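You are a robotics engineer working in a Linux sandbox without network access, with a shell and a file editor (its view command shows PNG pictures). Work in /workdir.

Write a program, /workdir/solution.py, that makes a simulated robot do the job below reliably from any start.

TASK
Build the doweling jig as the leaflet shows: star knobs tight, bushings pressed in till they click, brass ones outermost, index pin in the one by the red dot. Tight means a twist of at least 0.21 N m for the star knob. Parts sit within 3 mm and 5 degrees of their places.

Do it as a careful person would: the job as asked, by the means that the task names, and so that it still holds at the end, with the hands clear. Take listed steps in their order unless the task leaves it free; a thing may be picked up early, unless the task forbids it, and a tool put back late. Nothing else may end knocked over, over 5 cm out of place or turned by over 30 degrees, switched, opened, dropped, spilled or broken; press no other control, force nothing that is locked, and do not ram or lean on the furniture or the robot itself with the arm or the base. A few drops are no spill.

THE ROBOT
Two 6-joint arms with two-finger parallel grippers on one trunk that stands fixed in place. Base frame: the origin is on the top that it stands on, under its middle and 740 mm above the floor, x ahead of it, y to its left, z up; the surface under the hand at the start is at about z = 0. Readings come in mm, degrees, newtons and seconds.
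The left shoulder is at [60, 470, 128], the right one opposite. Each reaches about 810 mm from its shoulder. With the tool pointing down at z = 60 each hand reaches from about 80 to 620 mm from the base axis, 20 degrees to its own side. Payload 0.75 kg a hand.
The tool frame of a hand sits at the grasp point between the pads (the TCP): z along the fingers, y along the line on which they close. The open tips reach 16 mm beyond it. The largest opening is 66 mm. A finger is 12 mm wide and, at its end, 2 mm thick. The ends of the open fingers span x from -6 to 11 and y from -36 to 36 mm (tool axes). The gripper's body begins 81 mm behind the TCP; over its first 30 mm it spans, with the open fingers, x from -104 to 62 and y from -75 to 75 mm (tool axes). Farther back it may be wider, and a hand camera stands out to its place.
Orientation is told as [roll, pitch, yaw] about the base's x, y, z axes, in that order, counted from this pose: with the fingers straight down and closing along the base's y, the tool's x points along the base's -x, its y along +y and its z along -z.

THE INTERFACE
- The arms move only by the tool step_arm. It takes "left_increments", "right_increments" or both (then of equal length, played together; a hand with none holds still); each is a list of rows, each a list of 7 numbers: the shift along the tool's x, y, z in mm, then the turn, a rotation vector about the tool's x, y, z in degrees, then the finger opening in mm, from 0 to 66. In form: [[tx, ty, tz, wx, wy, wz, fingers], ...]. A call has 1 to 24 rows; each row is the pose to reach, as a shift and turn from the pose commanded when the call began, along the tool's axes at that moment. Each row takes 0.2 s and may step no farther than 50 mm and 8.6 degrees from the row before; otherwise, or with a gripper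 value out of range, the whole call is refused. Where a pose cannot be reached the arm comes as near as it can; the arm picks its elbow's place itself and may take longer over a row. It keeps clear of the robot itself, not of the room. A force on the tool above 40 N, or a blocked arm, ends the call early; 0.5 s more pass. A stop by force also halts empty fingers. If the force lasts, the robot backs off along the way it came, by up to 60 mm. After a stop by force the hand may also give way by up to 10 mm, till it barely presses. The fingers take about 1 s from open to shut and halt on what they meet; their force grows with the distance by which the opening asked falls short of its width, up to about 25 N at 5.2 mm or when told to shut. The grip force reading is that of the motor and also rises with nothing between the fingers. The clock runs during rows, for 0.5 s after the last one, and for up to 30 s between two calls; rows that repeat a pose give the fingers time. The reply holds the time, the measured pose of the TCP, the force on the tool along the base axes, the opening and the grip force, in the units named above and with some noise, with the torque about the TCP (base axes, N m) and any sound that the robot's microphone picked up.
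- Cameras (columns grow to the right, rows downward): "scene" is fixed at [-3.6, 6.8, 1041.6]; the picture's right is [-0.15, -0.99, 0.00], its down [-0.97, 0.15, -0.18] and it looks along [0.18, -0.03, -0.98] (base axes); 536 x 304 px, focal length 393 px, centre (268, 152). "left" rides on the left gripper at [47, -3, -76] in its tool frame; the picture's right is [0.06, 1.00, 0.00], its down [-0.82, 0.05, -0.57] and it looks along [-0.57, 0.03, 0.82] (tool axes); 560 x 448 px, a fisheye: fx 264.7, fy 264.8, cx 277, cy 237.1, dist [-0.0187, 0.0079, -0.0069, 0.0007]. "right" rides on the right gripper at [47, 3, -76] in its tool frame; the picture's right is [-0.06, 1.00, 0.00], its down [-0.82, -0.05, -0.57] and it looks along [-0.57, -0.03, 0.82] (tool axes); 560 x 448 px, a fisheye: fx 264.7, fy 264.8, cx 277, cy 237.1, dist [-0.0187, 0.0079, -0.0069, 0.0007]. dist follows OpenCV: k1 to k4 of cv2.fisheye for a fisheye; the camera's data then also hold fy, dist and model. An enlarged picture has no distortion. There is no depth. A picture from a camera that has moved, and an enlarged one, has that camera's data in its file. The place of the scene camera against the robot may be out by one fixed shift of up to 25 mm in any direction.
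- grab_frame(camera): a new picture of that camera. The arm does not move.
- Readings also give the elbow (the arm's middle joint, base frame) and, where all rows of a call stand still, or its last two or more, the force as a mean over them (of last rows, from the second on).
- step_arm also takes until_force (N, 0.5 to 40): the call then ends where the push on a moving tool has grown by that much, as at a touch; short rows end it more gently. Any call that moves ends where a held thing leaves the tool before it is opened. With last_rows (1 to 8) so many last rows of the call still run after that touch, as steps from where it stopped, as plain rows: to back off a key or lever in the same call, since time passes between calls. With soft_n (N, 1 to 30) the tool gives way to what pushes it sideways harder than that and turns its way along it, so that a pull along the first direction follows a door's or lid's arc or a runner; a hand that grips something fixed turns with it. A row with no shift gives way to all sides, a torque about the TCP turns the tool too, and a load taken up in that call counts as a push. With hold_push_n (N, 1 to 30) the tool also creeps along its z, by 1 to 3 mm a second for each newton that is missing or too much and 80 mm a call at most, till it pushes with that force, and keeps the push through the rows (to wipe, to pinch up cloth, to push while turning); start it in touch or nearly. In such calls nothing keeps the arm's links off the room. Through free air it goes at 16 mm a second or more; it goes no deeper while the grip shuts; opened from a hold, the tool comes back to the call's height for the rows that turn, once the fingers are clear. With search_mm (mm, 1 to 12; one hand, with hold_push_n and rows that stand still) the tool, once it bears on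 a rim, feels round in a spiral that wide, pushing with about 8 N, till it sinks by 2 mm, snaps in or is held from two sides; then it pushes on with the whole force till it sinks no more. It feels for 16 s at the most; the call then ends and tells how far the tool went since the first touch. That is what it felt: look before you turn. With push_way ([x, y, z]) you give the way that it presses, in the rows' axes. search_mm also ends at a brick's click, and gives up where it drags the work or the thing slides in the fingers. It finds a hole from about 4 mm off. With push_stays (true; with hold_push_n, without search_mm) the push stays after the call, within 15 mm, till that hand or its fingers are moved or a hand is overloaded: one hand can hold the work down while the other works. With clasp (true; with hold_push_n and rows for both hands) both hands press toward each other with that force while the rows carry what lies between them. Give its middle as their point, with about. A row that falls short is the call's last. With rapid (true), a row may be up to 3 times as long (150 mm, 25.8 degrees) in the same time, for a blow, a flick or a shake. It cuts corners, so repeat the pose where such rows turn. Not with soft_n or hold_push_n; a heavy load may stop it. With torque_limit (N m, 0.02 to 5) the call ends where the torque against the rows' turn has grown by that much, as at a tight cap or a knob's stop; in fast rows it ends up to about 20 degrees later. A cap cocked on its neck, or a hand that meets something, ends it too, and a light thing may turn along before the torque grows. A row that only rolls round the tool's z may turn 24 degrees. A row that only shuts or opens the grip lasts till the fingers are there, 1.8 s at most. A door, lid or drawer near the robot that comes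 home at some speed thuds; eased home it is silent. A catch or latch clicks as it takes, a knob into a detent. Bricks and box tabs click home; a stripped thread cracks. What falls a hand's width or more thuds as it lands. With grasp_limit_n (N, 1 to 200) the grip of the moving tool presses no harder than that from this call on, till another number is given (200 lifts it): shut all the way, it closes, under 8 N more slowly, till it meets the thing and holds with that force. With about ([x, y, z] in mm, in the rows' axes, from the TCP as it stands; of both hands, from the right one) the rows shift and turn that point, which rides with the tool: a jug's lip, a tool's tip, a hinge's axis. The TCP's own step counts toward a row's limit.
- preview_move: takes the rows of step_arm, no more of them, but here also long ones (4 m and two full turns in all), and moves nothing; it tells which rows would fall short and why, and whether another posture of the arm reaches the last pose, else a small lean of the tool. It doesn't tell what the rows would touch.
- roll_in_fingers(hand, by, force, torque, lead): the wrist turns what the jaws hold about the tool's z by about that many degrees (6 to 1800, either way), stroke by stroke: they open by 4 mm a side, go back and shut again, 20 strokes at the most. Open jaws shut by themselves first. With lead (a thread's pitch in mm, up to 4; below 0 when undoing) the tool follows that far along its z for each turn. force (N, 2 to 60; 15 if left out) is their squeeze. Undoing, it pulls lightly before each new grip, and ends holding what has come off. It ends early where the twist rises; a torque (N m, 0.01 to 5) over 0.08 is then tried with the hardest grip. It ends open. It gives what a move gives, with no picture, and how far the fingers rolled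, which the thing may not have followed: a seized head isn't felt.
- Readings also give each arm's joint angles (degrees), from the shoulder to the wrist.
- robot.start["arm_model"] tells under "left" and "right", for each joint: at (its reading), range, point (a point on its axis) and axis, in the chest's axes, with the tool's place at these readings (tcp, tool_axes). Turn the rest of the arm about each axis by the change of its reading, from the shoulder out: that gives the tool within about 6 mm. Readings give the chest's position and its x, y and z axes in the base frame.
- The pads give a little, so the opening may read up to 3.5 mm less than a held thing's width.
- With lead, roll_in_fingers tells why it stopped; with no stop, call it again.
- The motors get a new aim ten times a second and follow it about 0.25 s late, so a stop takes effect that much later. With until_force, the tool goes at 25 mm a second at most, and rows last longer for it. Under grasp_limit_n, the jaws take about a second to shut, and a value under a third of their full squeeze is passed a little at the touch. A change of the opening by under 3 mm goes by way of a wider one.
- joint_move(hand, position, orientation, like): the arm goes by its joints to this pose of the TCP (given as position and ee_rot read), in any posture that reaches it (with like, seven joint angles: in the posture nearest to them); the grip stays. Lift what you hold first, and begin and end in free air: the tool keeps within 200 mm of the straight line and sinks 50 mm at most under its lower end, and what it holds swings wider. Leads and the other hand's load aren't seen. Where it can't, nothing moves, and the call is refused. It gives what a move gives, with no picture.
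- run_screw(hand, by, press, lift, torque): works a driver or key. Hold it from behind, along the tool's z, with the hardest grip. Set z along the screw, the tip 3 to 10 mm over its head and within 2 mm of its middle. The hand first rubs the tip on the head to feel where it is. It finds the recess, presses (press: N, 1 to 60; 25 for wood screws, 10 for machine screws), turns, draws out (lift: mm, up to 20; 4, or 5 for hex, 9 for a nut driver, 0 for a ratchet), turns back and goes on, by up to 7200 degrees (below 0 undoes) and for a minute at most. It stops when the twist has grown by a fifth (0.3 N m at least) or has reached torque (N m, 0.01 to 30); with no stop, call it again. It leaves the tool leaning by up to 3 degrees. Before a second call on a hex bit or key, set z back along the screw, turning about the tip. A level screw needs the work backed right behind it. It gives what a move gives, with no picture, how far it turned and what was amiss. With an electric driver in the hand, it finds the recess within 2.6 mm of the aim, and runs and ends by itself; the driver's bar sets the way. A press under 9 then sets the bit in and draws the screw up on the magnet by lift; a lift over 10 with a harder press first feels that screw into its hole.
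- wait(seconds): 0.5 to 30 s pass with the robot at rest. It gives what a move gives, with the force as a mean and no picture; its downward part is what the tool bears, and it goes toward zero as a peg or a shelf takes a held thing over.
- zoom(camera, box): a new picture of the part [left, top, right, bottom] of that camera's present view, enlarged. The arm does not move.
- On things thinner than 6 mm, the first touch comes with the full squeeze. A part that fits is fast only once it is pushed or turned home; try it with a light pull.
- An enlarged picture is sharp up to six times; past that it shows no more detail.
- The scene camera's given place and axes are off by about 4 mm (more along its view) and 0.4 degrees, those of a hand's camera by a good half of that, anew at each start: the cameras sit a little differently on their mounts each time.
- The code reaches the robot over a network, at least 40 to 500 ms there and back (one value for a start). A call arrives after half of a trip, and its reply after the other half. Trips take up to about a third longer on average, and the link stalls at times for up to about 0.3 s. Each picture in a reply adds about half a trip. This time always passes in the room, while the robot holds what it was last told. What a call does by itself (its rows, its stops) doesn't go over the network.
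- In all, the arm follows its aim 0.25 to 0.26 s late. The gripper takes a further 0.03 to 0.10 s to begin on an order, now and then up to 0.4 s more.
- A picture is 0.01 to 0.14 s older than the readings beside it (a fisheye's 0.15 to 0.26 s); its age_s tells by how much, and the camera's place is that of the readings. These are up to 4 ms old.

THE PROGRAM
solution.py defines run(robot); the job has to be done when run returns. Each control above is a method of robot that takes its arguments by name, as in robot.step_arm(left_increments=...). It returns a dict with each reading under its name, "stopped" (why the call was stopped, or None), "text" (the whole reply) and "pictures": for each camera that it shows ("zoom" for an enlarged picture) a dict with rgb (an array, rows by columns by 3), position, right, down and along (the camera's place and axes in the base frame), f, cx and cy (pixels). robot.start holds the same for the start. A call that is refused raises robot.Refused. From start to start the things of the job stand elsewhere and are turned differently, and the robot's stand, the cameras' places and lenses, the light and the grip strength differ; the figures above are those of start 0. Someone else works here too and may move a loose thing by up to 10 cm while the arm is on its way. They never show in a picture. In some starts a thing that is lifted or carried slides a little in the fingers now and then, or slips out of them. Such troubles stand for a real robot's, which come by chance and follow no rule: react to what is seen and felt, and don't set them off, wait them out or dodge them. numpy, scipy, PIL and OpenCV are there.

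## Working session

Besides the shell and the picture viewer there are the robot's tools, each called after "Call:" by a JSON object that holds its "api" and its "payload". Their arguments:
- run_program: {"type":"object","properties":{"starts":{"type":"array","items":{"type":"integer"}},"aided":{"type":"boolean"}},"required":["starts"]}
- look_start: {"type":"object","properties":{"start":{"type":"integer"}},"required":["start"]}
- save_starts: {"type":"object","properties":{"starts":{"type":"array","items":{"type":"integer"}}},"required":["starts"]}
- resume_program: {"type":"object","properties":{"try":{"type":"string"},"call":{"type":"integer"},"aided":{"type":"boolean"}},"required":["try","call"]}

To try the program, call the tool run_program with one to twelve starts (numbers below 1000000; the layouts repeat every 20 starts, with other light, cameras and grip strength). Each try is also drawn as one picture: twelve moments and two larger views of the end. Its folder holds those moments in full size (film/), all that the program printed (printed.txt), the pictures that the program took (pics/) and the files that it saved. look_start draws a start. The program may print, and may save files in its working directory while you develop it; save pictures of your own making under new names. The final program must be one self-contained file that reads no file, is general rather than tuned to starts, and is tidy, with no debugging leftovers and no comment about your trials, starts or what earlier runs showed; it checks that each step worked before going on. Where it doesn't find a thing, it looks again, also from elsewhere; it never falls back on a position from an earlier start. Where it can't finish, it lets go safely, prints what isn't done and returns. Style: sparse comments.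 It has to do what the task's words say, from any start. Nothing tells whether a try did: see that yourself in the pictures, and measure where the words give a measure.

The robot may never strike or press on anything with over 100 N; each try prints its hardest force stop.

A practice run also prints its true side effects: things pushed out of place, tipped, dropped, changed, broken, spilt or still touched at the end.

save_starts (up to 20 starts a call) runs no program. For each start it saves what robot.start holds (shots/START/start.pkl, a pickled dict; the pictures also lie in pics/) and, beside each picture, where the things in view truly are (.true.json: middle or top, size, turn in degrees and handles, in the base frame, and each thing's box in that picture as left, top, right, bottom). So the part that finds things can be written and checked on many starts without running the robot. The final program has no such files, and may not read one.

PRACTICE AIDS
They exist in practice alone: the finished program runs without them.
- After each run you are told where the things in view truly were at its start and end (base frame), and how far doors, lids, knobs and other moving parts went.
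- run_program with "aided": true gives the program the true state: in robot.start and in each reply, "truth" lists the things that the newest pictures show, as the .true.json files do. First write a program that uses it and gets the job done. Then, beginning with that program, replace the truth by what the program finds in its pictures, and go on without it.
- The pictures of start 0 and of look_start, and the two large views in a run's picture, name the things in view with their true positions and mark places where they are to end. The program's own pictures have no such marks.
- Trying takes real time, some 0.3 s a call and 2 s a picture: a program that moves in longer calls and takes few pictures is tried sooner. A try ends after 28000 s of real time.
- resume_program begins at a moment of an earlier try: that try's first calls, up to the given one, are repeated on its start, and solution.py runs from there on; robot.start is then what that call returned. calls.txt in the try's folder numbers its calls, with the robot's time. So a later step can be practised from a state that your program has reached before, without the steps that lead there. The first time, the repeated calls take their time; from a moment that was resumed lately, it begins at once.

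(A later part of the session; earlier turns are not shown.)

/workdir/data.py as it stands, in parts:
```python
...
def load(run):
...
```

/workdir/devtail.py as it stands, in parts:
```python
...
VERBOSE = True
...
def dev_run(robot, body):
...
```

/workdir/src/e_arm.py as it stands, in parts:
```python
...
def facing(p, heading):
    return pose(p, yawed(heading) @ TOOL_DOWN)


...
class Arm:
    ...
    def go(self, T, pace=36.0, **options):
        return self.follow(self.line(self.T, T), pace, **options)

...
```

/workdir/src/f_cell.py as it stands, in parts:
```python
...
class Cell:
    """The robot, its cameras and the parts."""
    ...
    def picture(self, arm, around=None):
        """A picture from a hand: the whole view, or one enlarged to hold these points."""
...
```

```bash
cd /workdir; cat build.py devtail.py exphelp.py exp1.py
```

```text
import glob,sys
parts=[open(f).read() for f in sorted(glob.glob('/workdir/src/[a-z]_*.py'))]
for f in sys.argv[1:]: parts.append('\n\n'+open(f).read())
open('/workdir/solution.py','w').write(''.join(parts))
compile(''.join(parts),'solution.py','exec')
# ---- development harness
import pickle, os, time, sys, traceback
np.set_printoptions(suppress=True, linewidth=200, precision=2)
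LOG = []
class Tap:
    def __init__(s, robot):
        s.r = robot; s.start = robot.start; s.Refused = robot.Refused; s.n = 0; s.last = robot.start; s.npic = 0
    def __getattr__(s, name):
        if name.startswith('__'): raise AttributeError(name)
        def f(**k):
            s.n += 1
            r = getattr(s.r, name)(**k)
            e = {a: b for a, b in r.items() if a != 'pictures'}
            e['cams'] = {c: {a: b for a, b in p.items() if a != 'rgb'} for c, p in r.get('pictures', {}).items()}
            LOG.append((name, k, e))
            if 'left_position' in r: s.last = r
            tail = r['text'].split('chest axes')[-1].split('\n', 1)[1:] if 'left_position' in r else []
            if r.get('stopped'): print('  #%d %s STOP: %s' % (s.n, name, r['stopped']))
            if tail and tail[0].strip() and VERBOSE: print('  #%d %s: %s' % (s.n, name, tail[0].strip()[:400]))
            return r
        return f
VERBOSE = True
TAP = None
_bf = best_fit; FITS = []
def best_fit(view, shape, T, cov, hidden, spread=None):
    fit = _bf(view, shape, T, cov, hidden, spread)
    view.__dict__.setdefault('fits', []).append(fit)
    return fit
_match = Cell.match
def _m(self, view, part, *a, **k):
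    before = view.arm.camera().inverse().T @ part.T
    ok = _match(self, view, part, *a, **k); f = view.fits[-1]
    d = view.arm.camera().T[:3, :3] @ ((view.arm.camera().inverse().T @ part.T)[:3, 3] - before[:3, 3])
    if VERBOSE: print('  #%d match %s %s' % (TAP.n, part.name, 'ok ' if ok else 'BAD'), 'none' if f is None else 'q%.2f n%d s%.0f' % (f.quality, f.count, f.surprise), d)
    draw_fits(view)
    return ok
Cell.match = _m
def draw_fits(v):
    im = v.rgb[:, :, ::-1].copy()
    for f in v.fits:
        if f is None or not f.count: continue
        for u, m in zip(v.project(apply(f.T, f.X)), f.met):
            cv2.circle(im, tuple(int(x) for x in np.round(u * 16)), 14, (0, 255, 0) if m > .5 else (0, 0, 255), -1, cv2.LINE_AA, 4)
    v.__dict__.setdefault('n', TAP.n)
    cv2.imwrite('fit%04d.jpg' % v.n, im)
class Pick(pickle.Pickler):
    def persistent_id(s, o):
        if isinstance(o, Tap): return 'robot'
        if isinstance(o, type) and globals().get(o.__name__) is o and o.__module__ == Cell.__module__: return 'class ' + o.__name__
        if isinstance(o, Shape):
            for k, v in globals().items():
                if v is o: return 'class ' + k
class Unpick(pickle.Unpickler):
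    def persistent_load(s, p): return TAP if p == 'robot' else globals()[p[6:]]
    def find_class(s, m, n): return globals()[n] if n in globals() and isinstance(globals()[n], type) else super().find_class(m, n)
def _reduce(o): return _new, (type(o),), o.__dict__
_new = object.__new__
def checkpoint(obj, tag):
    import copyreg
    with open('ck_%s.pkl' % tag, 'wb') as f:
        p = Pick(f); p.dispatch_table = {c: (lambda o: (copyreg._reconstructor, (type(o), object, None), o.__dict__)) for c in globals().values() if isinstance(c, type) and c.__module__ == Cell.__module__}
        p.dump((TAP.n, obj))
    print('CHECKPOINT', tag, 'call', TAP.n, 't', TAP.last.get('t'))
def restore(path):
    n, obj = Unpick(open(path, 'rb')).load(); TAP.n = n
    return obj
def truths(name, reply=None):
    return [t for t in (reply or TAP.start).get('truth', []) if t['name'] == name]
def dev_run(robot, body):
    global TAP
    TAP = Tap(robot); t0 = time.time()
    LOG.append(('start', {}, {a: b for a, b in robot.start.items() if a != 'pictures'}))
    LOG[0][2]['cams0'] = {c: {a: b for a, b in p.items() if a != 'rgb'} for c, p in robot.start.get('pictures', {}).items()}
    try:
        body(TAP)
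    except Exception:
        traceback.print_exc(file=sys.stdout)
    finally:
        pickle.dump(LOG, open('log.pkl', 'wb'))
        print('calls', TAP.n, 'sim %.0f s' % TAP.last.get('t', 0), 'real %.0f s' % (time.time() - t0), 'cpu %.0f s' % time.process_time())
def corners(part):
    lo, hi = part.shape.extent()
    return apply(part.T, [[x, y, z] for x in (lo[0], hi[0]) for y in (lo[1], hi[1]) for z in (lo[2], hi[2])])
def grip_of(depth, x=3.5): return pose([x, 0, TIP_Z - depth], TOOL_DOWN)
def poised(grip, point, target, axis, heading):
    R = yawed(heading) @ TOOL_DOWN
    R = align(R @ grip[:3, 2], axis) @ R
    return pose(target - R @ apply(grip, point), R)
def ball(p, r): return np.array(p) + r * np.vstack([np.eye(3), -np.eye(3)])
def report(arm, T, tip, tag):
    d = apply(arm.T, tip) - apply(T, tip); print(' ', '#%d' % TAP.n, tag, d, gap(T, arm.T)[3:] / DEG, 'F', arm.force, 'w', arm.opening)
def aim(arm, T, tip, **k):
    n = TAP.n; ok = arm.aim(T, tip, **k); print('  aim', ok, TAP.n - n, arm.to_go(T, tip)[3:] / DEG)
def pick(c, arm, part, depth, heading, opening, x=3.5, also=()):
    grip = grip_of(depth, x); tip = np.array([0, 0, TIP_Z])
    goal = lambda: poised(grip, [0, 0, 0], part.T[:3, 3], part.T[:3, 2], heading)
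    if arm.T[2, 3] < 110: arm.go(raised(arm.T, 112 - arm.T[2, 3]))
    arm.go(raised(goal(), 110 - goal()[2, 3]), opening=opening)
    arm.go(raised(goal(), depth + 15), rest=2)
    if also:
        v = c.picture(arm)
        for p in also: c.match(v, p)
    part.loosen([1, 1, .1], 0)
    c.match(c.picture(arm, corners(part)), part)
    arm.go(arm.short_of(goal(), 5), 12); aim(arm, goal(), tip, mm=.6); arm.dip(goal(), tip); report(arm, goal(), tip, 'grasp')
    c.match(c.picture(arm, corners(part)), part)
    arm.fingers(0); report(arm, goal(), tip, 'shut')
    part.hand_to(arm, doubt([.5, 1, .3], [1, 1, 2])); arm.held = part
    c.match(c.picture(arm, corners(part)), part); print('  grip', gap(grip, part.local)[:3], gap(grip, part.local)[3:] / DEG)
    arm.go(raised(arm.T, 40), 8, touching=False); part.loosen([.3, .3, .5], [1, 2, 1])
    arm.go(raised(arm.T, 125 - arm.T[2, 3]), rest=2)
    c.match(c.picture(arm, corners(part)), part); print('  grip', gap(grip, part.local)[:3], gap(grip, part.local)[3:] / DEG, arm.opening)
def hover(c, arm, part, length, target, heading, watch):
    goal = lambda h=0: raised(poised(part.local, [0, 0, -length], target()[:3, 3], target()[:3, 2], heading), h)
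    tip = lambda: apply(part.local, [0, 0, -length])
    arm.go(raised(goal(), 125 - goal()[2, 3]))
    arm.go(goal(22), rest=2)
    v = c.picture(arm)
    for p in watch: c.match(v, p)
    arm.go(arm.short_of(goal(), 5), 12, rest=2); part.loosen([.1, .1, .1], [.2, .5, .2])
    v = c.picture(arm, np.vstack([corners(part), ball(target()[:3, 3], 20)]))
    for p in (part, *watch): c.match(v, p)
    aim(arm, goal(), tip()); report(arm, goal(), tip(), 'hover')
    return goal, tip
def show(arm, tag):
    v = arm.belief.value; s = arm.side
    print(tag, 'off', v[s, 'joints'] / DEG, 'base', gap(pose(arm.shoulder), v[s, 'base'])[:3], 'mount', gap(arm.mount, v[s, 'mount'])[:3])
def settle(arm, T, **k):
    n = TAP.n; ok = arm.settle(T, **k); g = gap(arm.T, T)
    print('  settle', ok, TAP.n - n, g[:3], g[3:] / DEG)
def corners(part):
    lo, hi = part.shape.extent()
    return apply(part.T, [[x, y, z] for x in (lo[0], hi[0]) for y in (lo[1], hi[1]) for z in (lo[2], hi[2])])
def setup(robot):
    c = Cell(robot)
    t = truths('beech jig fence')[0]; c.fence = c.add('fence', FENCE); c.fence.put(None, flat(*t['centre'][:2], FENCE_H, t['yaw']), doubt([1, 1, .2], [.1, .1, .7]))
    t = truths('drilled jig plate')[0]; c.plate = c.add('plate', PLATE); c.plate.put(None, flat(*t['centre'][:2], t['centre'][2] + 6, t['yaw']), doubt([1, 1, 1], [3, 2, .7]))
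    t = truths('bushing block')[0]; c.block = c.add('block', BLOCK); c.block.put(None, flat(*t['centre'][:2], 36, t['yaw']), doubt([1, 1, .2], [.1, .1, .7]))
    c.washers, c.knobs, c.steel, c.brass = [], [], [], []
    for L, name, sh, z in ((c.washers, 'thick washer', WASHER, 26), (c.knobs, 'star knob', KNOB, 24), (c.steel, 'steel drill bushing', BUSHING, 45), (c.brass, 'brass drill bushing', BUSHING, 45)):
        for i, t in enumerate(truths(name)):
            L.append(c.add(name + str(i), sh)); L[-1].put(None, flat(*t['centre'][:2], z, t['yaw'] + 30), doubt([1, 1, .3], [.5, .5, 1]))
    t = truths('index pin')[0]; c.pin = c.add('pin', PIN); c.pin.put(None, flat(*t['centre'][:2], t['foot_top_z'][1], 0), doubt([1, 1, .3], [.5, .5, 1]))
    return c
def grip_of(depth, x=3.5): return pose([x, 0, TIP_Z - depth], TOOL_DOWN)
def body(robot):
    c = setup(robot); L, R = c.left, c.right
    for arm in c.arms:
        v = c.picture(arm); print('fingers', c.find_fingers(v), v.fits[-1].quality); draw_fits(v)
    for arm, parts, spots in ((L, (c.fence, c.plate), ((250, 100, 150, -60), (330, 300, 140, 0), (300, 280, 120, 90), (300, 120, 120, -150), (230, 60, 120, -90))), (R, (c.block, c.fence), ((290, -260, 150, 0), (300, -280, 120, 100), (330, -230, 120, -100), (250, -60, 130, 90)))):
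        for x, y, z, h in spots:
            arm.go(facing([x, y, z], h), rest=2); g = gap(arm.T, facing([x, y, z], h)); print('go', g[:3], g[3:] / DEG)
            v = c.picture(arm)
            for p in parts: c.match(v, p)
            show(arm, arm.side)
        arm.go(facing([300, arm.shoulder[1] * .85, 170], 0))
    checkpoint(c, 'calibrated')
    # fence
    goal = lambda: c.fence.T @ inv(grip_of(20))
    L.go(raised(goal(), 60), opening=56, rest=2); c.match(c.picture(L), c.fence)
    L.go(raised(goal(), 25), rest=2); c.match(c.picture(L), c.fence)
    settle(L, raised(goal(), 12)); settle(L, goal())
    c.match(c.picture(L), c.fence)
    L.fingers(0); print('width', L.opening)
    c.fence.hand_to(L, doubt([.5, 1, .3], [.5, .5, .5])); L.held = c.fence
    c.match(c.picture(L), c.fence)
    L.go(raised(L.T, 30), 12, rest=2); c.fence.loosen([.3, .3, .5], [.5, 2, .3])
    c.match(c.picture(L), c.fence); print(gap(grip_of(20), c.fence.local), L.force)
    site = flat(250, 0, FENCE_H, 0)
    L.go(raised(site @ inv(c.fence.local), 25), rest=2); c.fence.loosen([.3, .3, .5], [.5, 2, .3])
    c.match(c.picture(L), c.fence); print(gap(grip_of(20), c.fence.local), L.force)
    settle(L, raised(site @ inv(c.fence.local), 5))
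    L.go(raised(site @ inv(c.fence.local), -3), 4, touching=True); print('down', c.fence.T[:3, 3], L.force)
    L.fingers(56); c.fence.hand_to(None, doubt([1, 1, 2], [1, 1, 1])); L.held = None; c.fence.rests(FENCE_H)
    L.go(raised(L.T, 60), rest=2); c.match(c.picture(L), c.fence); print(c.fence.T[:3, 3], yaw_of(c.fence.T))
    checkpoint(c, 'fence')
    # plate
    goal = lambda: c.plate.T @ inv(grip_of(10))
    L.go(raised(L.T, 30), opening=66)
    L.go(raised(goal(), 100), rest=2); c.match(c.picture(L), c.plate)
    L.go(raised(goal(), 25), rest=2); c.match(c.picture(L), c.plate)
    settle(L, raised(goal(), 13)); settle(L, goal())
    c.match(c.picture(L), c.plate)
    L.fingers(0); print('width', L.opening)
    c.plate.hand_to(L, doubt([.5, 1, .3], [.5, .5, .5])); L.held = c.plate
    c.match(c.picture(L), c.plate)
    L.go(raised(L.T, 75), 12, rest=2); c.plate.loosen([.3, .3, .5], [.5, 2, .3])
    c.match(c.picture(L), c.plate); print(gap(grip_of(10), c.plate.local), L.force)
    seat = lambda: c.fence.T @ pose([0, -STUD_Y, PLATE_H]) @ inv(c.plate.local)
    for h in (55, 30):
        L.go(raised(seat(), h), rest=2); c.plate.loosen([.2, .2, .2], [.3, .5, .1])
        v = c.picture(L); c.match(v, c.plate); c.match(v, c.fence); print(gap(grip_of(10), c.plate.local), L.force)
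    settle(L, raised(seat(), 26))
    v = c.picture(L); c.match(v, c.plate); c.match(v, c.fence)
    settle(L, raised(seat(), 25))
    checkpoint(c, 'plate_over')
    for h in (22, 19, 15, 8, 2, -3):
        L.go(raised(seat(), h), 4, touching=True); g = gap(seat(), L.T); print(h, g[:3], g[3:] / DEG, L.force)
        if h in (19, 8, -3):
            c.plate.loosen([.2, .2, .2], [.3, 1, .1]); c.fence.loosen([.3, .3, 0], [0, 0, .2]); v = c.picture(L); c.match(v, c.plate); c.match(v, c.fence)
    L.fingers(66); L.held = None; c.plate.put(c.fence, pose([0, -STUD_Y, PLATE_H]), doubt([.3, .3, .2], .1))
    L.go(raised(L.T, 70), rest=2); v = c.picture(L); c.match(v, c.plate); c.match(v, c.fence)
    checkpoint(c, 'plate')
    print(os.path.exists('/workdir/src'), os.getcwd())
def run(robot): dev_run(robot, body)
```

```bash
cd /workdir; cat exp2.py exp3.py exp4.py exp5.py exp6.py dev.py data.py tile.py; ls runs; ls shots/0 shots/0/pics; cat shots/0/pics/000_scene.true.json | head -c 3000
```

```text
def body(robot):
    c = Cell(robot); R = c.right
    R.go(facing([250, -30, 100], 30), rest=3)
    mode = int(round(robot.start['right_position'][0] * 10)) % 1000
    rng = np.random.default_rng(0)
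    cmd = R.q + R.lag
    def step(d, n):
        nonlocal cmd
        o = inv(R.chain(cmd)[0]); rows = []
        for k in range(1, n + 1):
            g = gap(np.eye(4), o @ R.chain(cmd + d * k / n)[0]); rows.append([*map(float, g[:3]), *map(float, g[3:] / DEG), 66.])
        cmd = cmd + d; T0 = R.chain(R.q)[0]; q0 = R.q
        c.call('step_arm', right_increments=rows + rows[-1:])
        T1, J = R.chain(R.q); g = gap(T0, T1); j = abs(d).argmax()
        est = g[5] / J[5, 5] if j == 5 else g[:3] @ J[:3, j] / (J[:3, j] @ J[:3, j])
        return est / DEG, np.linalg.norm(g[:3] - J[:3, j] * est)
    for j, s, n in ((4, .1, 12), (3, .1, 12), (0, .06, 12), (2, .14, 12), (1, .2, 14)):
        for sign in (1, -1):
            out = np.array([step(np.eye(6)[j] * s * sign * DEG, 1) for _ in range(n)])
            print('j', j, 'step', s * sign, out[:, 0], 'off %.2f' % out[:, 1].mean())
    for j in (4, 3):
        for n in (1, 3):
            for size in (.3, .45, .6):
                print('j', j, 'rows', n, 'size', size, np.array([step(np.eye(6)[j] * size * sg * DEG, n)[0] for sg in (1, -1, 1, -1)]))
def run(robot): dev_run(robot, body)
def body(robot):
    c = restore('/workdir/runs/007_start12/ck_plate.pkl'); L, R = c.left, c.right
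    for w, x in zip(c.washers, (STUD_X, -STUD_X)):
        pick(c, L, w, 5, 0, 34)
        stud = lambda: c.fence.T @ pose([x, 0, STUD_H])
        goal, tip = hover(c, L, w, WASHER_H, stud, -90, (c.plate, c.fence))
        L.dip(goal(-4), tip(), touching=True); report(L, goal(), tip(), 'dip')
        w.loosen([.3, .1, .3], [1, 3, 1]); c.match(c.picture(L, corners(w)), w)
        L.go(goal(-8), 3, touching=True); report(L, goal(), tip(), 'down')
        L.fingers(34); L.held = None; w.put(c.fence, pose([x, 0, PLATE_H + WASHER_H]), doubt([.3, .3, .3], .3))
        L.go(raised(L.T, 25), 12, rest=2); c.match(c.picture(L, corners(w)), w)
    L.go(raised(L.T, 60)); L.go(facing([280, 330, 170], 0))
    checkpoint(c, 'washers')
    k = c.knobs[0]; x = STUD_X
    h = yaw_of(k.T) % 60
    pick(c, R, k, 16, h, 46, x=0)
    stud = lambda: c.fence.T @ pose([x, 0, STUD_H])
    goal, tip = hover(c, R, k, KNOB_H, stud, 58, (c.plate, c.fence))
    checkpoint(c, 'knob_over')
    R.dip(goal(-3), tip(), touching=True); report(R, goal(), tip(), 'dip')
    k.loosen([.3, .1, .3], [1, 3, 1]); c.match(c.picture(R, corners(k)), k)
    R.go(goal(-6), 3, touching=True); report(R, goal(), tip(), 'down')
    checkpoint(c, 'knob_on')
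    for i in range(2):
        r = c.call('roll_in_fingers', hand='right', by=720, force=20, torque=0.3, lead=1.25); print(r['text']); report(R, goal(), tip(), 'rolled')
        c.picture(R)
def run(robot): dev_run(robot, body)
def spin(c, arm, deg, rate=24, **k):
    n = int(np.ceil(abs(deg) / rate)); rows = [[0, 0, 0, 0, 0, float(deg * i / n), arm.asked] for i in range(1, n + 1)]
    r = c.call('step_arm', **{arm.side + '_increments': rows + rows[-1:]}, **k)
    print('  #%d spin' % TAP.n, round(deg), 'roll %.1f' % arm.roll(arm.T), arm.T[:3, 3], 'F', arm.force, 'M', r[arm.side + '_moment'], 'w', arm.opening, 't', r['t'])
    return r
def body(robot):
    global VERBOSE
    c = restore('/workdir/runs/009_start12/ck_knob_over.pkl'); L, R = c.left, c.right; k = c.knobs[0]; x = STUD_X
    stud = lambda: c.fence.T @ pose([x, 0, STUD_H])
    goal = lambda h=0: raised(poised(k.local, [0, 0, -KNOB_H], stud()[:3, 3], UP, 58), h); tip = lambda: apply(k.local, [0, 0, -KNOB_H])
    R.dip(goal(-3), tip(), touching=True); report(R, goal(), tip(), 'dip')
    for i in range(8):
        r = spin(c, R, R.roll(R.T) + 160, torque_limit=0.3)
        R.fingers(46); R.held = None; k.put(c.fence, pose([x, 0, STUD_H + KNOB_H - 3]), doubt([.3, .3, 2], [1, 1, 10]))
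        c.fence.loosen([2, 2, 0], [0, 0, 3])
        v = c.picture(R); c.match(v, c.plate); print('jig', c.fence.T[:3, 3], yaw_of(c.fence.T))
        print([(t['name'][:6], t['centre'], t['yaw']) for t in truths('star knob', TAP.last) + truths('beech jig fence', TAP.last)])
        if r['stopped']: break
        spin(c, R, R.roll(R.T) - 160)
        T = facing(stud()[:3, 3] + [0, 0, 21 - i], lean_and_heading(R.T)[1])
        R.go(T); R.aim(T, np.array([0, 0, 5.])); report(R, T, [0, 0, 0], 'regrip')
        R.fingers(0)
        checkpoint(c, 'stroke%d' % i)
def run(robot): dev_run(robot, body)
def body(robot):
    c = restore('/workdir/runs/010_start12/ck_stroke4.pkl'); L, R = c.left, c.right
    for a in c.arms: a.forget_command()
    def st(tag):
        print('#%d' % TAP.n, tag, 'roll %.1f' % R.roll(R.T), 'lag %.2f' % ((R.command - R.q)[5] / DEG), R.T[:3, 3], 'F', R.force, 'Mz', R.twist, 'w', R.opening, [(t['centre'], t['yaw']) for t in truths('star knob', TAP.last)[:1] + truths('beech jig fence', TAP.last)])
    R.spin(R.roll(R.T) + 100); st('pre')
    for i in range(14):
        R.spin(4, 2); c.picture(R) if i % 3 == 2 else 0; st('step')
def run(robot): dev_run(robot, body)
def body(robot):
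    c = restore('/workdir/runs/010_start12/ck_stroke4.pkl'); L, R = c.left, c.right
    c.call('wait', seconds=.5); R.asked = 46; R.held = None
    for a in c.arms: a.forget_command()
    c.fence.put(None, flat(248, 10, 30, -4.6), doubt([2, 2, .2], [.1, .1, 1]))
    R.go(raised(R.T, 60)); v = c.picture(R); c.match(v, c.plate); c.match(v, c.fence)
    L.go(facing([250, 130, 100], -90))
    def st(tag):
        print('   ', tag, [(t['centre'], t['yaw'], t['tilt']) for t in truths('drilled jig plate', TAP.last)], [(t['centre'], t['tilt']) for t in truths('steel drill bushing', TAP.last) if t['centre'][1] > -100])
    for b, x, head in ((c.steel[0], 16, 0), (c.steel[1], -16, 90)):
        pick(c, R, b, 7, 10, 28, also=(c.block,))
        seat = lambda: c.plate.T @ pose([x, SEAT_Y, 0])
        goal, tip = hover(c, R, b, BUSHING_H, seat, yaw_of(c.plate.T) + head, (c.plate, c.fence))
        checkpoint(c, 'bush%d' % head)
        R.dip(goal(-4), tip(), touching=True); report(R, goal(), tip(), 'dip'); c.picture(R); st('')
        R.go(goal(-8), 3, touching=True); report(R, goal(), tip(), 'down'); c.picture(R); st('')
        for F in (0.1, 5, 10, 15, 20):
            depth = (apply(R.T, tip()) - apply(goal(), tip()))[2]
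            R.go(goal(max(-12, depth - 3)), 2, push=F); report(R, goal(), tip(), 'push %d' % F); c.picture(R); st('')
        R.go(R.T, touching=False); R.fingers(28); R.held = None; b.put(c.plate, pose([x, SEAT_Y, HEAD_H]), doubt([.1, .1, 2], .3))
        R.go(raised(R.T, 20), 8, rest=2); c.fence.loosen([2, 2, 0], [0, 0, 1]); v = c.picture(R); c.match(v, c.plate); c.match(v, c.fence)
        c.match(c.picture(R, corners(b)), b); print('height', b.local[2, 3]); st('end')
    checkpoint(c, 'two')
    pick(c, R, c.pin, 13, 10, 28)
def run(robot): dev_run(robot, body)
import glob as _g
for _f in sorted(_g.glob('/workdir/src/[a-c]_*.py')): exec(open(_f).read())
from data import *
np.set_printoptions(suppress=True,linewidth=200,precision=2)
def mkview(p): return View(dict(p,rgb=rgb(p)))
def truth(L,name): return [t for t in L[0][2]['truth'] if t['name']==name]
def overlay(v,fits,k=1):
    im=cv2.resize(v.rgb,None,fx=k,fy=k,interpolation=cv2.INTER_CUBIC)[:,:,::-1].copy()
    for f in fits:
        if f is None or not f.count: continue
        for u,m in zip(v.project(apply(f.T,f.X)),f.met):
            cv2.circle(im,tuple(int(x) for x in np.round(((u+.5)*k-.5)*16)),14,(0,255,0) if m>.5 else (0,0,255),-1,cv2.LINE_AA,4)
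    return im
def sheet(ims,nc,out='view/a.png',maxw=1700):
    h=max(i.shape[0] for i in ims); w=max(i.shape[1] for i in ims)
    ims=[cv2.copyMakeBorder(i,0,h-i.shape[0],0,w-i.shape[1],0) for i in ims]
    while len(ims)%nc: ims.append(ims[0]*0)
    m=np.vstack([np.hstack(ims[i:i+nc]) for i in range(0,len(ims),nc)]); s=min(1,maxw/m.shape[1],maxw/m.shape[0])
    cv2.imwrite(out,cv2.resize(m,None,fx=s,fy=s,interpolation=cv2.INTER_AREA))
import pickle,glob,cv2,numpy as np,re
def load(run):
    L=pickle.load(open(f'{run}/log.pkl','rb'))
    fs=sorted(f for f in glob.glob(f'{run}/pics/*.png') if not f.split('/')[-1].startswith('000_'))
    out=[];i=0;last=L[0][2]
    for name,k,e in L:
        if 'left_position' in e: last=e
        for c,cam in e.get('cams',{}).items():
            p=dict(cam); p['file']=fs[i]; p['hand']=k['camera']; p['read']=last; p['kind']=c; i+=1
            out.append(p)
    return L,out
def rgb(p): return cv2.imread(p['file'])[:,:,::-1].copy()
import sys,cv2,numpy as np
out=sys.argv[1]; nc=int(sys.argv[2]); fs=sys.argv[3:]
ims=[cv2.imread(f) for f in fs]
h=max(i.shape[0] for i in ims); w=max(i.shape[1] for i in ims)
T=[]
for f,i in zip(fs,ims):
    i=cv2.copyMakeBorder(i,0,h-i.shape[0],0,w-i.shape[1],0)
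    cv2.putText(i,f.split('/')[-1][:-4],(3,14),0,0.5,(0,255,255),1)
    T.append(i)
while len(T)%nc: T.append(np.zeros_like(T[0]))
m=np.vstack([np.hstack(T[r:r+nc]) for r in range(0,len(T),nc)])
s=min(1,1700/m.shape[1],1700/m.shape[0])
if s<1: m=cv2.resize(m,None,fx=s,fy=s,interpolation=cv2.INTER_AREA)
cv2.imwrite(out,m)
002_start0
003_start0
004_start0
004_start11
004_start12
004_start2
005_start12
006_start11
006_start12
006_start2
006_start32
006_start34
007_start12
008_start12
008_start4
009_start12
010_start12
011_start12
012_start12
shots/0:
pics
start.pkl

shots/0/pics:
000_left.json
000_left.png
000_left.true.json
000_right.json
000_right.png
000_right.true.json
000_scene.json
000_scene.png
000_scene.true.json
{"time_s": 0.0, "things": [{"name": "beech jig fence", "centre": [263.0, 62.0, 26.0], "size": [260.0, 36.0, 52.0], "yaw": -167.0, "tilt": 0, "foot_top_z": [0.0, 53.0], "box": [219, 101, 259, 175]}, {"name": "drilled jig plate", "centre": [339.0, 330.0, 14.0], "size": [260.0, 58.0, 12.0], "yaw": 75.0, "tilt": 7, "foot_top_z": [0.0, 27.0], "box": [84, 101, 180, 131]}, {"name": "index pin", "centre": [330.0, -181.0, 24.0], "size": [15.0, 15.0, 47.0], "yaw": 144.0, "tilt": 0, "foot_top_z": [0.0, 47.0], "box": [317, 85, 323, 94]}, {"name": "thick washer", "centre": [190.0, 255.0, 24.0], "size": [24.0, 24.0, 4.0], "yaw": -90.0, "tilt": 0, "foot_top_z": [22.0, 26.0], "box": [161, 160, 171, 169]}, {"name": "thick washer", "centre": [190.0, 205.0, 24.0], "size": [24.0, 24.0, 4.0], "yaw": -90.0, "tilt": 0, "foot_top_z": [22.0, 26.0], "box": [180, 157, 189, 166]}, {"name": "brass drill bushing", "centre": [239.0, -205.0, 35.0], "size": [17.0, 17.0, 21.0], "yaw": -89.0, "tilt": 0, "foot_top_z": [24.0, 45.0], "box": [332, 116, 339, 123]}, {"name": "steel drill bushing",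 "centre": [187.0, -205.0, 35.0], "size": [17.0, 17.0, 21.0], "yaw": -89.0, "tilt": 0, "foot_top_z": [24.0, 45.0], "box": [336, 135, 343, 142]}, {"name": "steel drill bushing", "centre": [189.0, -355.0, 35.0], "size": [17.0, 17.0, 21.0], "yaw": -89.0, "tilt": 0, "foot_top_z": [24.0, 45.0], "box": [391, 125, 399, 132]}, {"name": "steel drill bushing", "centre": [240.0, -255.0, 35.0], "size": [17.0, 17.0, 21.0], "yaw": -89.0, "tilt": 0, "foot_top_z": [24.0, 45.0], "box": [350, 113, 357, 120]}, {"name": "steel drill bushing", "centre": [189.0, -305.0, 35.0], "size": [17.0, 17.0, 21.0], "yaw": -89.0, "tilt": 0, "foot_top_z": [24.0, 45.0], "box": [373, 128, 380, 135]}, {"name": "brass drill bushing", "centre": [188.0, -255.0, 35.0], "size": [17.0, 17.0, 21.0], "yaw": -89.0, "tilt": 0, "foot_top_z": [24.0, 45.0], "box": [354, 131, 361, 138]}, {"name": "star knob", "centre": [91.0, -52.0, 12.0], "size": [30.0, 34.0, 24.0], "yaw": 47.0, "tilt": 0, "foot_top_z": [0.0, 24.0], "box": [280, 178, 294, 190]}, {"name": "star knob", "centre": [7.0, -277.0, 12.0], "size": [30.0, 34.0, 24.0], "yaw": -88.0, "tilt": 0, "foot_top_z": [0.0, 24.0], "box": [371, 196, 384, 209]}, {"name": "leaflet", "centre": [540.0, 86.0, 133.0], "size": [420.0, 193.0, 265.0], "yaw": -98.0, "tilt": 0, "foot_top_z": [0.0, 265.0], "box": [117, 0, 291, 70]}, {"name": "bushing block", "centre": [214.0, -280.0, 18.0], "size": [200.0, 100.0, 36.0], "yaw": -89.0, "tilt": 0, "foot_top_z": [0.0, 36.0], "box": [322, 101, 406, 151]}]}
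```

View /workdir/start0/pics/000_scene.png

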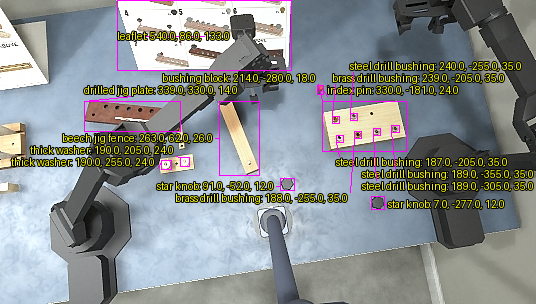

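```bash
cd /workdir; python tile.py view/a.png 3 $(for i in 1 3 4 6 7 8 9 13 15 16 18 19; do cp shots/$i/pics/000_scene.png view/s$i.png; echo view/s$i.png; done); for i in 0 6 18 19; do cat shots/$i/pics/000_scene.json; echo; done; ls shots
```

```text
{"position": [-3.6, 6.8, 1041.6], "right": [-0.1529, -0.9882, 0.0], "down": [-0.9715, 0.1503, -0.1832], "along": [0.181, -0.028, -0.9831], "f": 393.4, "cx": 268.0, "cy": 152.0, "age_s": 0.04}
{"position": [-162.3, -182.4, 1063.6], "right": [0.2602, -0.9655, 0.0], "down": [-0.8912, -0.2402, -0.3849], "along": [0.3716, 0.1002, -0.923], "f": 411.0, "cx": 268.0, "cy": 152.0, "age_s": 0.101}
{"position": [-546.4, 570.0, 340.6], "right": [-0.6442, -0.7649, 0.0], "down": [-0.1543, 0.13, -0.9794], "along": [0.7491, -0.6309, -0.2017], "f": 417.6, "cx": 268.0, "cy": 152.0, "age_s": 0.102}
{"position": [-407.6, 525.3, 526.0], "right": [-0.6636, -0.7481, 0.0], "down": [-0.3159, 0.2802, -0.9065], "along": [0.6781, -0.6016, -0.4222], "f": 417.6, "cx": 268.0, "cy": 152.0, "age_s": 0.1}
0
1
10
11
12
13
14
15
16
17
18
19
2
3
4
5
6
7
8
9
```

View /workdir/view/a.png

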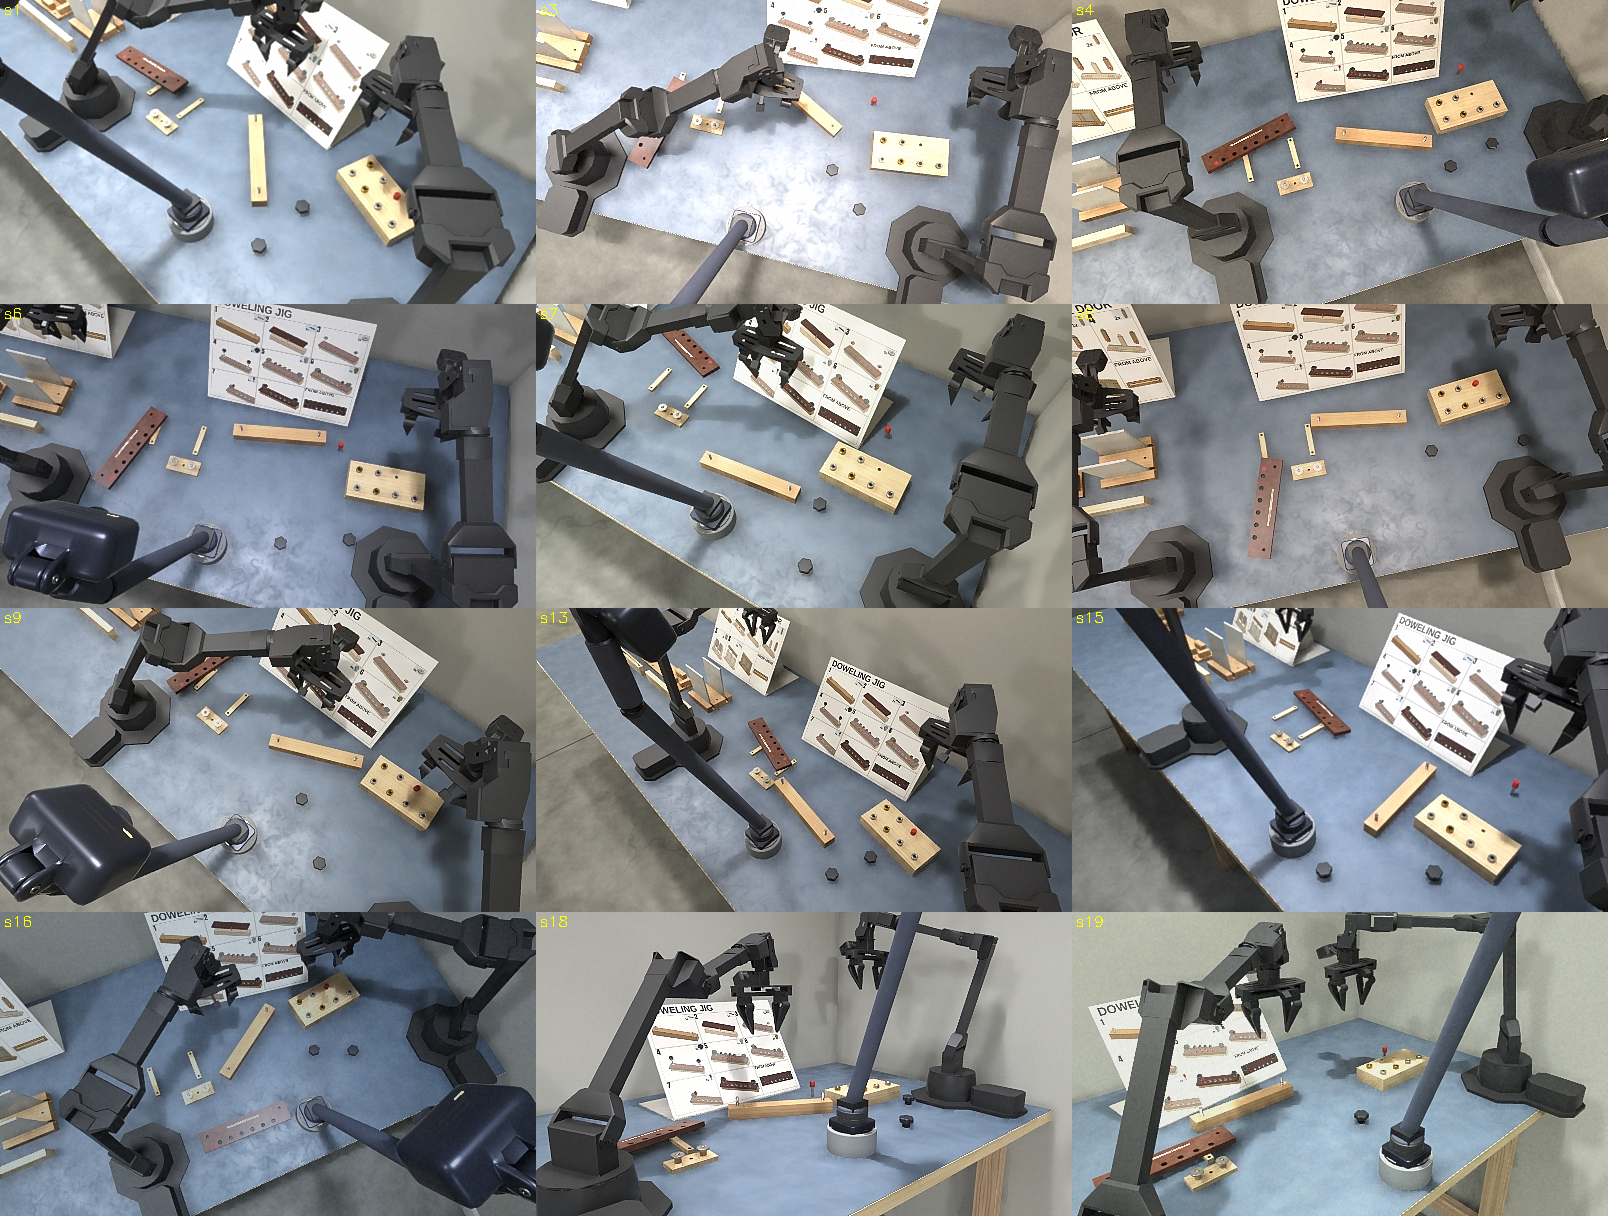

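```bash
cd /workdir; cat > /tmp/a.py <<'E'
import pickle,numpy as np,json
for i in range(20):
    s=pickle.load(open(f'shots/{i}/start.pkl','rb'))
    L=[t for c in ('scene','left','right') for t in json.load(open(f'shots/{i}/pics/000_{c}.true.json'))['things'] if t['name']=='leaflet'][:1]
    print(i,np.round(s['left_position']),np.round(s['left_ee_rot']),np.round(s['right_position']),np.round(s['right_ee_rot']),[(t['centre'],t['size'],t['yaw']) for t in L])
print(s['arm_model']['left']['range'], s['arm_model']['right']['range'])
E
python /tmp/a.py; cat fitdev.py | head -60
```

```text
0 [288.   8. 219.] [ 1.  0. -0.] [ 364. -373.  258.] [-0.  1.  0.] [([540.0, 86.0, 133.0], [420.0, 193.0, 265.0], -98.0)]
1 [349.  56. 219.] [ 1.  1. -0.] [ 346. -234.  221.] [-0.  1.  0.] [([488.0, 96.0, 133.0], [420.0, 193.0, 265.0], -97.0)]
2 [345.  72. 219.] [ 1.  1. -0.] [ 336. -248.  269.] [-0.  1.  0.] [([560.0, 102.0, 133.0], [420.0, 193.0, 265.0], -88.0)]
3 [288.  -6. 219.] [ 1.  0. -0.] [ 364. -455.  279.] [-0.  1.  0.] [([584.0, -129.0, 133.0], [420.0, 193.0, 265.0], -83.0)]
4 [396. 470. 203.] [0. 1. 0.] [ 286. -305.  347.] [-0.  1.  0.] []
5 [351.  35. 218.] [ 1.  0. -0.] [ 290. -202.  308.] [-0.  0.  0.] [([457.0, 87.0, 133.0], [420.0, 193.0, 265.0], -95.0)]
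6 [395. 471. 203.] [-0.  1.  0.] [ 281. -414.  321.] [-0.  1.  0.] [([568.0, 670.0, 133.0], [420.0, 193.0, 265.0], -90.0)]
7 [288.  11. 218.] [ 1.  0. -0.] [ 388. -408.  260.] [-0.  1.  0.] [([458.0, -9.0, 133.0], [420.0, 193.0, 265.0], -96.0)]
8 [396. 471. 204.] [-0.  1.  0.] [ 368. -404.  309.] [-0.  1.  0.] [([618.0, 620.0, 133.0], [420.0, 193.0, 265.0], -90.0)]
9 [346.  63. 218.] [ 1.  1. -0.] [ 315. -276.  314.] [-1.  1.  0.] [([518.0, 97.0, 133.0], [420.0, 193.0, 265.0], -89.0)]
10 [337. 102. 261.] [ 1.  1. -0.] [ 317. -156.  220.] [-1.  0.  0.] [([475.0, 102.0, 133.0], [420.0, 193.0, 265.0], -92.0)]
11 [314. 161. 248.] [ 1.  1. -0.] [ 316. -158.  276.] [-1.  1.  0.] [([583.0, 135.0, 133.0], [420.0, 193.0, 265.0], -80.0)]
12 [286.  38. 258.] [ 1.  0. -0.] [ 285. -208.  281.] [-0.  1.  0.] [([578.0, 45.0, 133.0], [420.0, 193.0, 265.0], -101.0)]
13 [397. 469. 290.] [0. 1. 0.] [ 307. -283.  296.] [-0.  1.  0.] []
14 [320. 149. 248.] [ 1.  0. -0.] [ 313. -164.  277.] [-1.  1.  0.] [([562.0, 117.0, 133.0], [420.0, 193.0, 265.0], -77.0)]
15 [395. 470. 203.] [0. 1. 0.] [ 279. -312.  323.] [-0.  0.  0.] []
16 [323. 142. 220.] [ 1.  1. -0.] [ 318. -152.  220.] [-1.  0.  0.] [([523.0, 20.0, 133.0], [420.0, 193.0, 265.0], -99.0)]
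17 [397. 471. 288.] [0. 1. 0.] [ 337. -362.  293.] [-0.  1.  0.] []
18 [288.   4. 218.] [ 1.  0. -0.] [ 317. -396.  315.] [-0.  1.  0.] [([489.0, 9.0, 133.0], [420.0, 193.0, 265.0], -85.0)]
19 [347.  59. 219.] [ 1.  1. -0.] [ 364. -203.  220.] [-1.  1.  0.] [([589.0, 129.0, 133.0], [420.0, 193.0, 265.0], -82.0)]
[[-175.0, 175.0], [-104.0, 70.0], [0.0, 0.0], [2.0, 178.0], [-175.0, 175.0], [-105.0, 126.0], [-175.0, 175.0]] [[-175.0, 175.0], [-104.0, 70.0], [0.0, 0.0], [2.0, 178.0], [-175.0, 175.0], [-105.0, 126.0], [-175.0, 175.0]]
exec(open('/workdir/src/a_geom.py').read())
from data import *
class View:
    def __init__(s,pic):
        s.rgb=pic['rgb'] if 'rgb' in pic else rgb(pic)
        U,_,Vt=np.linalg.svd(np.column_stack([pic['right'],pic['down'],pic['along']]))
        s.read=pose(pic['position'],U@Vt)
        s.f=np.array([pic['f'],pic.get('fy',pic['f'])]); s.c=np.array([pic['cx'],pic['cy']])-PIX
        s.dist=pic.get('dist') if pic.get('model')=='fisheye' else None
        s.img=np.sqrt(s.rgb.astype(np.float32)+8)
        s.h,s.w=s.rgb.shape[:2]
    def project(s,X):
        if s.dist is None:
            return X[...,:2]/np.maximum(X[...,2:],1e-3)*s.f+s.c
        r=np.maximum(np.hypot(X[...,0],X[...,1]),1e-9); th=np.arctan2(r,X[...,2]); t2=th*th; k=s.dist
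        d=th*(1+t2*(k[0]+t2*(k[1]+t2*(k[2]+t2*k[3]))))
        return X[...,:2]*(d/r)[...,None]*s.f+s.c
    def rays(s,uv):
        m=(np.asarray(uv,float)-s.c)/s.f
        if s.dist is None: return unit(np.concatenate([m,np.ones_like(m[...,:1])],-1))
        d=np.maximum(np.linalg.norm(m,axis=-1),1e-9); th=d.copy(); k=s.dist
        for _ in range(6):
            t2=th*th; th=d/(1+t2*(k[0]+t2*(k[1]+t2*(k[2]+t2*k[3]))))
        return np.concatenate([m*(np.sin(th)/d)[...,None],np.cos(th)[...,None]],-1)
    def top(s,Tco,xs,ys,z=0,step=1):
        X,Y=np.meshgrid(np.arange(*xs,step),np.arange(ys[1],ys[0],-step))
        uv=s.project(apply(Tco,np.stack([X,Y,X*0+z],-1))).astype(np.float32)
        return cv2.remap(s.rgb,uv[...,0],uv[...,1],cv2.INTER_CUBIC)
PIX=0.5
def line(a,b,step):
    a,b=np.array(a,float),np.array(b,float); n=max(2,int(np.linalg.norm(b-a)/step))
    t=(np.arange(n)+.5)/n
    return a+t[:,None]*(b-a),np.tile(unit(b-a),(n,1))
def ring(c,r,n):
    a=np.arange(n)*2*np.pi/n
    return np.array(c)+r*np.c_[np.cos(a),np.sin(a),0*a],np.c_[-np.sin(a),np.cos(a),0*a]
def rect(lx,ly,z,step):
    c=[(-lx/2,-ly/2,z),(lx/2,-ly/2,z),(lx/2,ly/2,z),(-lx/2,ly/2,z)]
    return [line(c[i],c[(i+1)%4],step) for i in range(4)]
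def cat(L): return np.vstack([l[0] for l in L]),np.vstack([l[1] for l in L])
def search(v,Tco,X,Tn,R,sig=None):
    Xc=apply(Tco,X); uv=v.project(Xc); t=unit(v.project(apply(Tco,X+.05*Tn))-uv); n=np.c_[t[:,1],-t[:,0]]
    s=np.arange(-R-1,R+1.01,.5); prof=0
    for a in(-1,0,1):
        g=(uv[:,None]+s[None,:,None]*n[:,None]+a*t[:,None]).astype(np.float32)
        prof=prof+cv2.remap(v.img,g[...,0],g[...,1],cv2.INTER_LINEAR,borderMode=cv2.BORDER_REPLICATE)/3
    d=np.linalg.norm(ndimage.gaussian_filter1d(prof,1.4,axis=1,order=1,mode='nearest'),axis=2)*2
    pk=(d[:,1:-1]>=d[:,:-2])&(d[:,1:-1]>d[:,2:])
    sc=d[:,1:-1]*pk*np.exp(-.5*(s[1:-1]/(sig or R))**2)
    k=sc.argmax(1)+1; i=np.arange(len(X))
    a,b,c=d[i,k-1],d[i,k],d[i,k+1]
    off=s[k]+.25*np.clip((a-c)/np.minimum(a-2*b+c,-1e-9),-2,2)
    ok=(sc.max(1)>0.08)&(uv[:,0]>3)&(uv[:,1]>3)&(uv[:,0]<v.w-4)&(uv[:,1]<v.h-4)&(Xc[:,2]>5)
    if v.dist is not None: ok&=np.linalg.norm(uv-v.c,axis=1)<270
    return uv,n,off,b,ok
def jac(v,Tco,X,n):
    u0=v.project(apply(Tco,X)); J=np.zeros((len(X),6))
    for j in range(6):
        d=np.zeros(6); d[j]=1e-2 if j<3 else 1e-4
        J[:,j]=((v.project(apply(Tco@nudge(d),X))-u0)*n).sum(1)/d[j]
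```

```bash
cd /workdir; cat > exp7.py <<'E'
def body(robot):
    global VERBOSE; VERBOSE = False
    c = Cell(robot)
    for arm, s in ((c.left, 1), (c.right, -1)):
        arm.go(facing([230, s * 380, 240], 0))
    for arm, s in ((c.right, -1), (c.left, 1)):
        for x, y, z, h in ((200, 330, 230, -10), (230, 230, 230, -80), (170, 250, 200, -140), (300, 330, 230, -175), (140, 120, 250, -10), (230, 170, 230, 75)):
            arm.go(facing([x, s * y, z], s * h), rest=2); c.picture(arm)
        arm.go(facing([230, s * 400, 240], 0))
def run(robot): dev_run(robot, body)
E
python build.py devtail.py exp7.py
```

```text
(no output)
```

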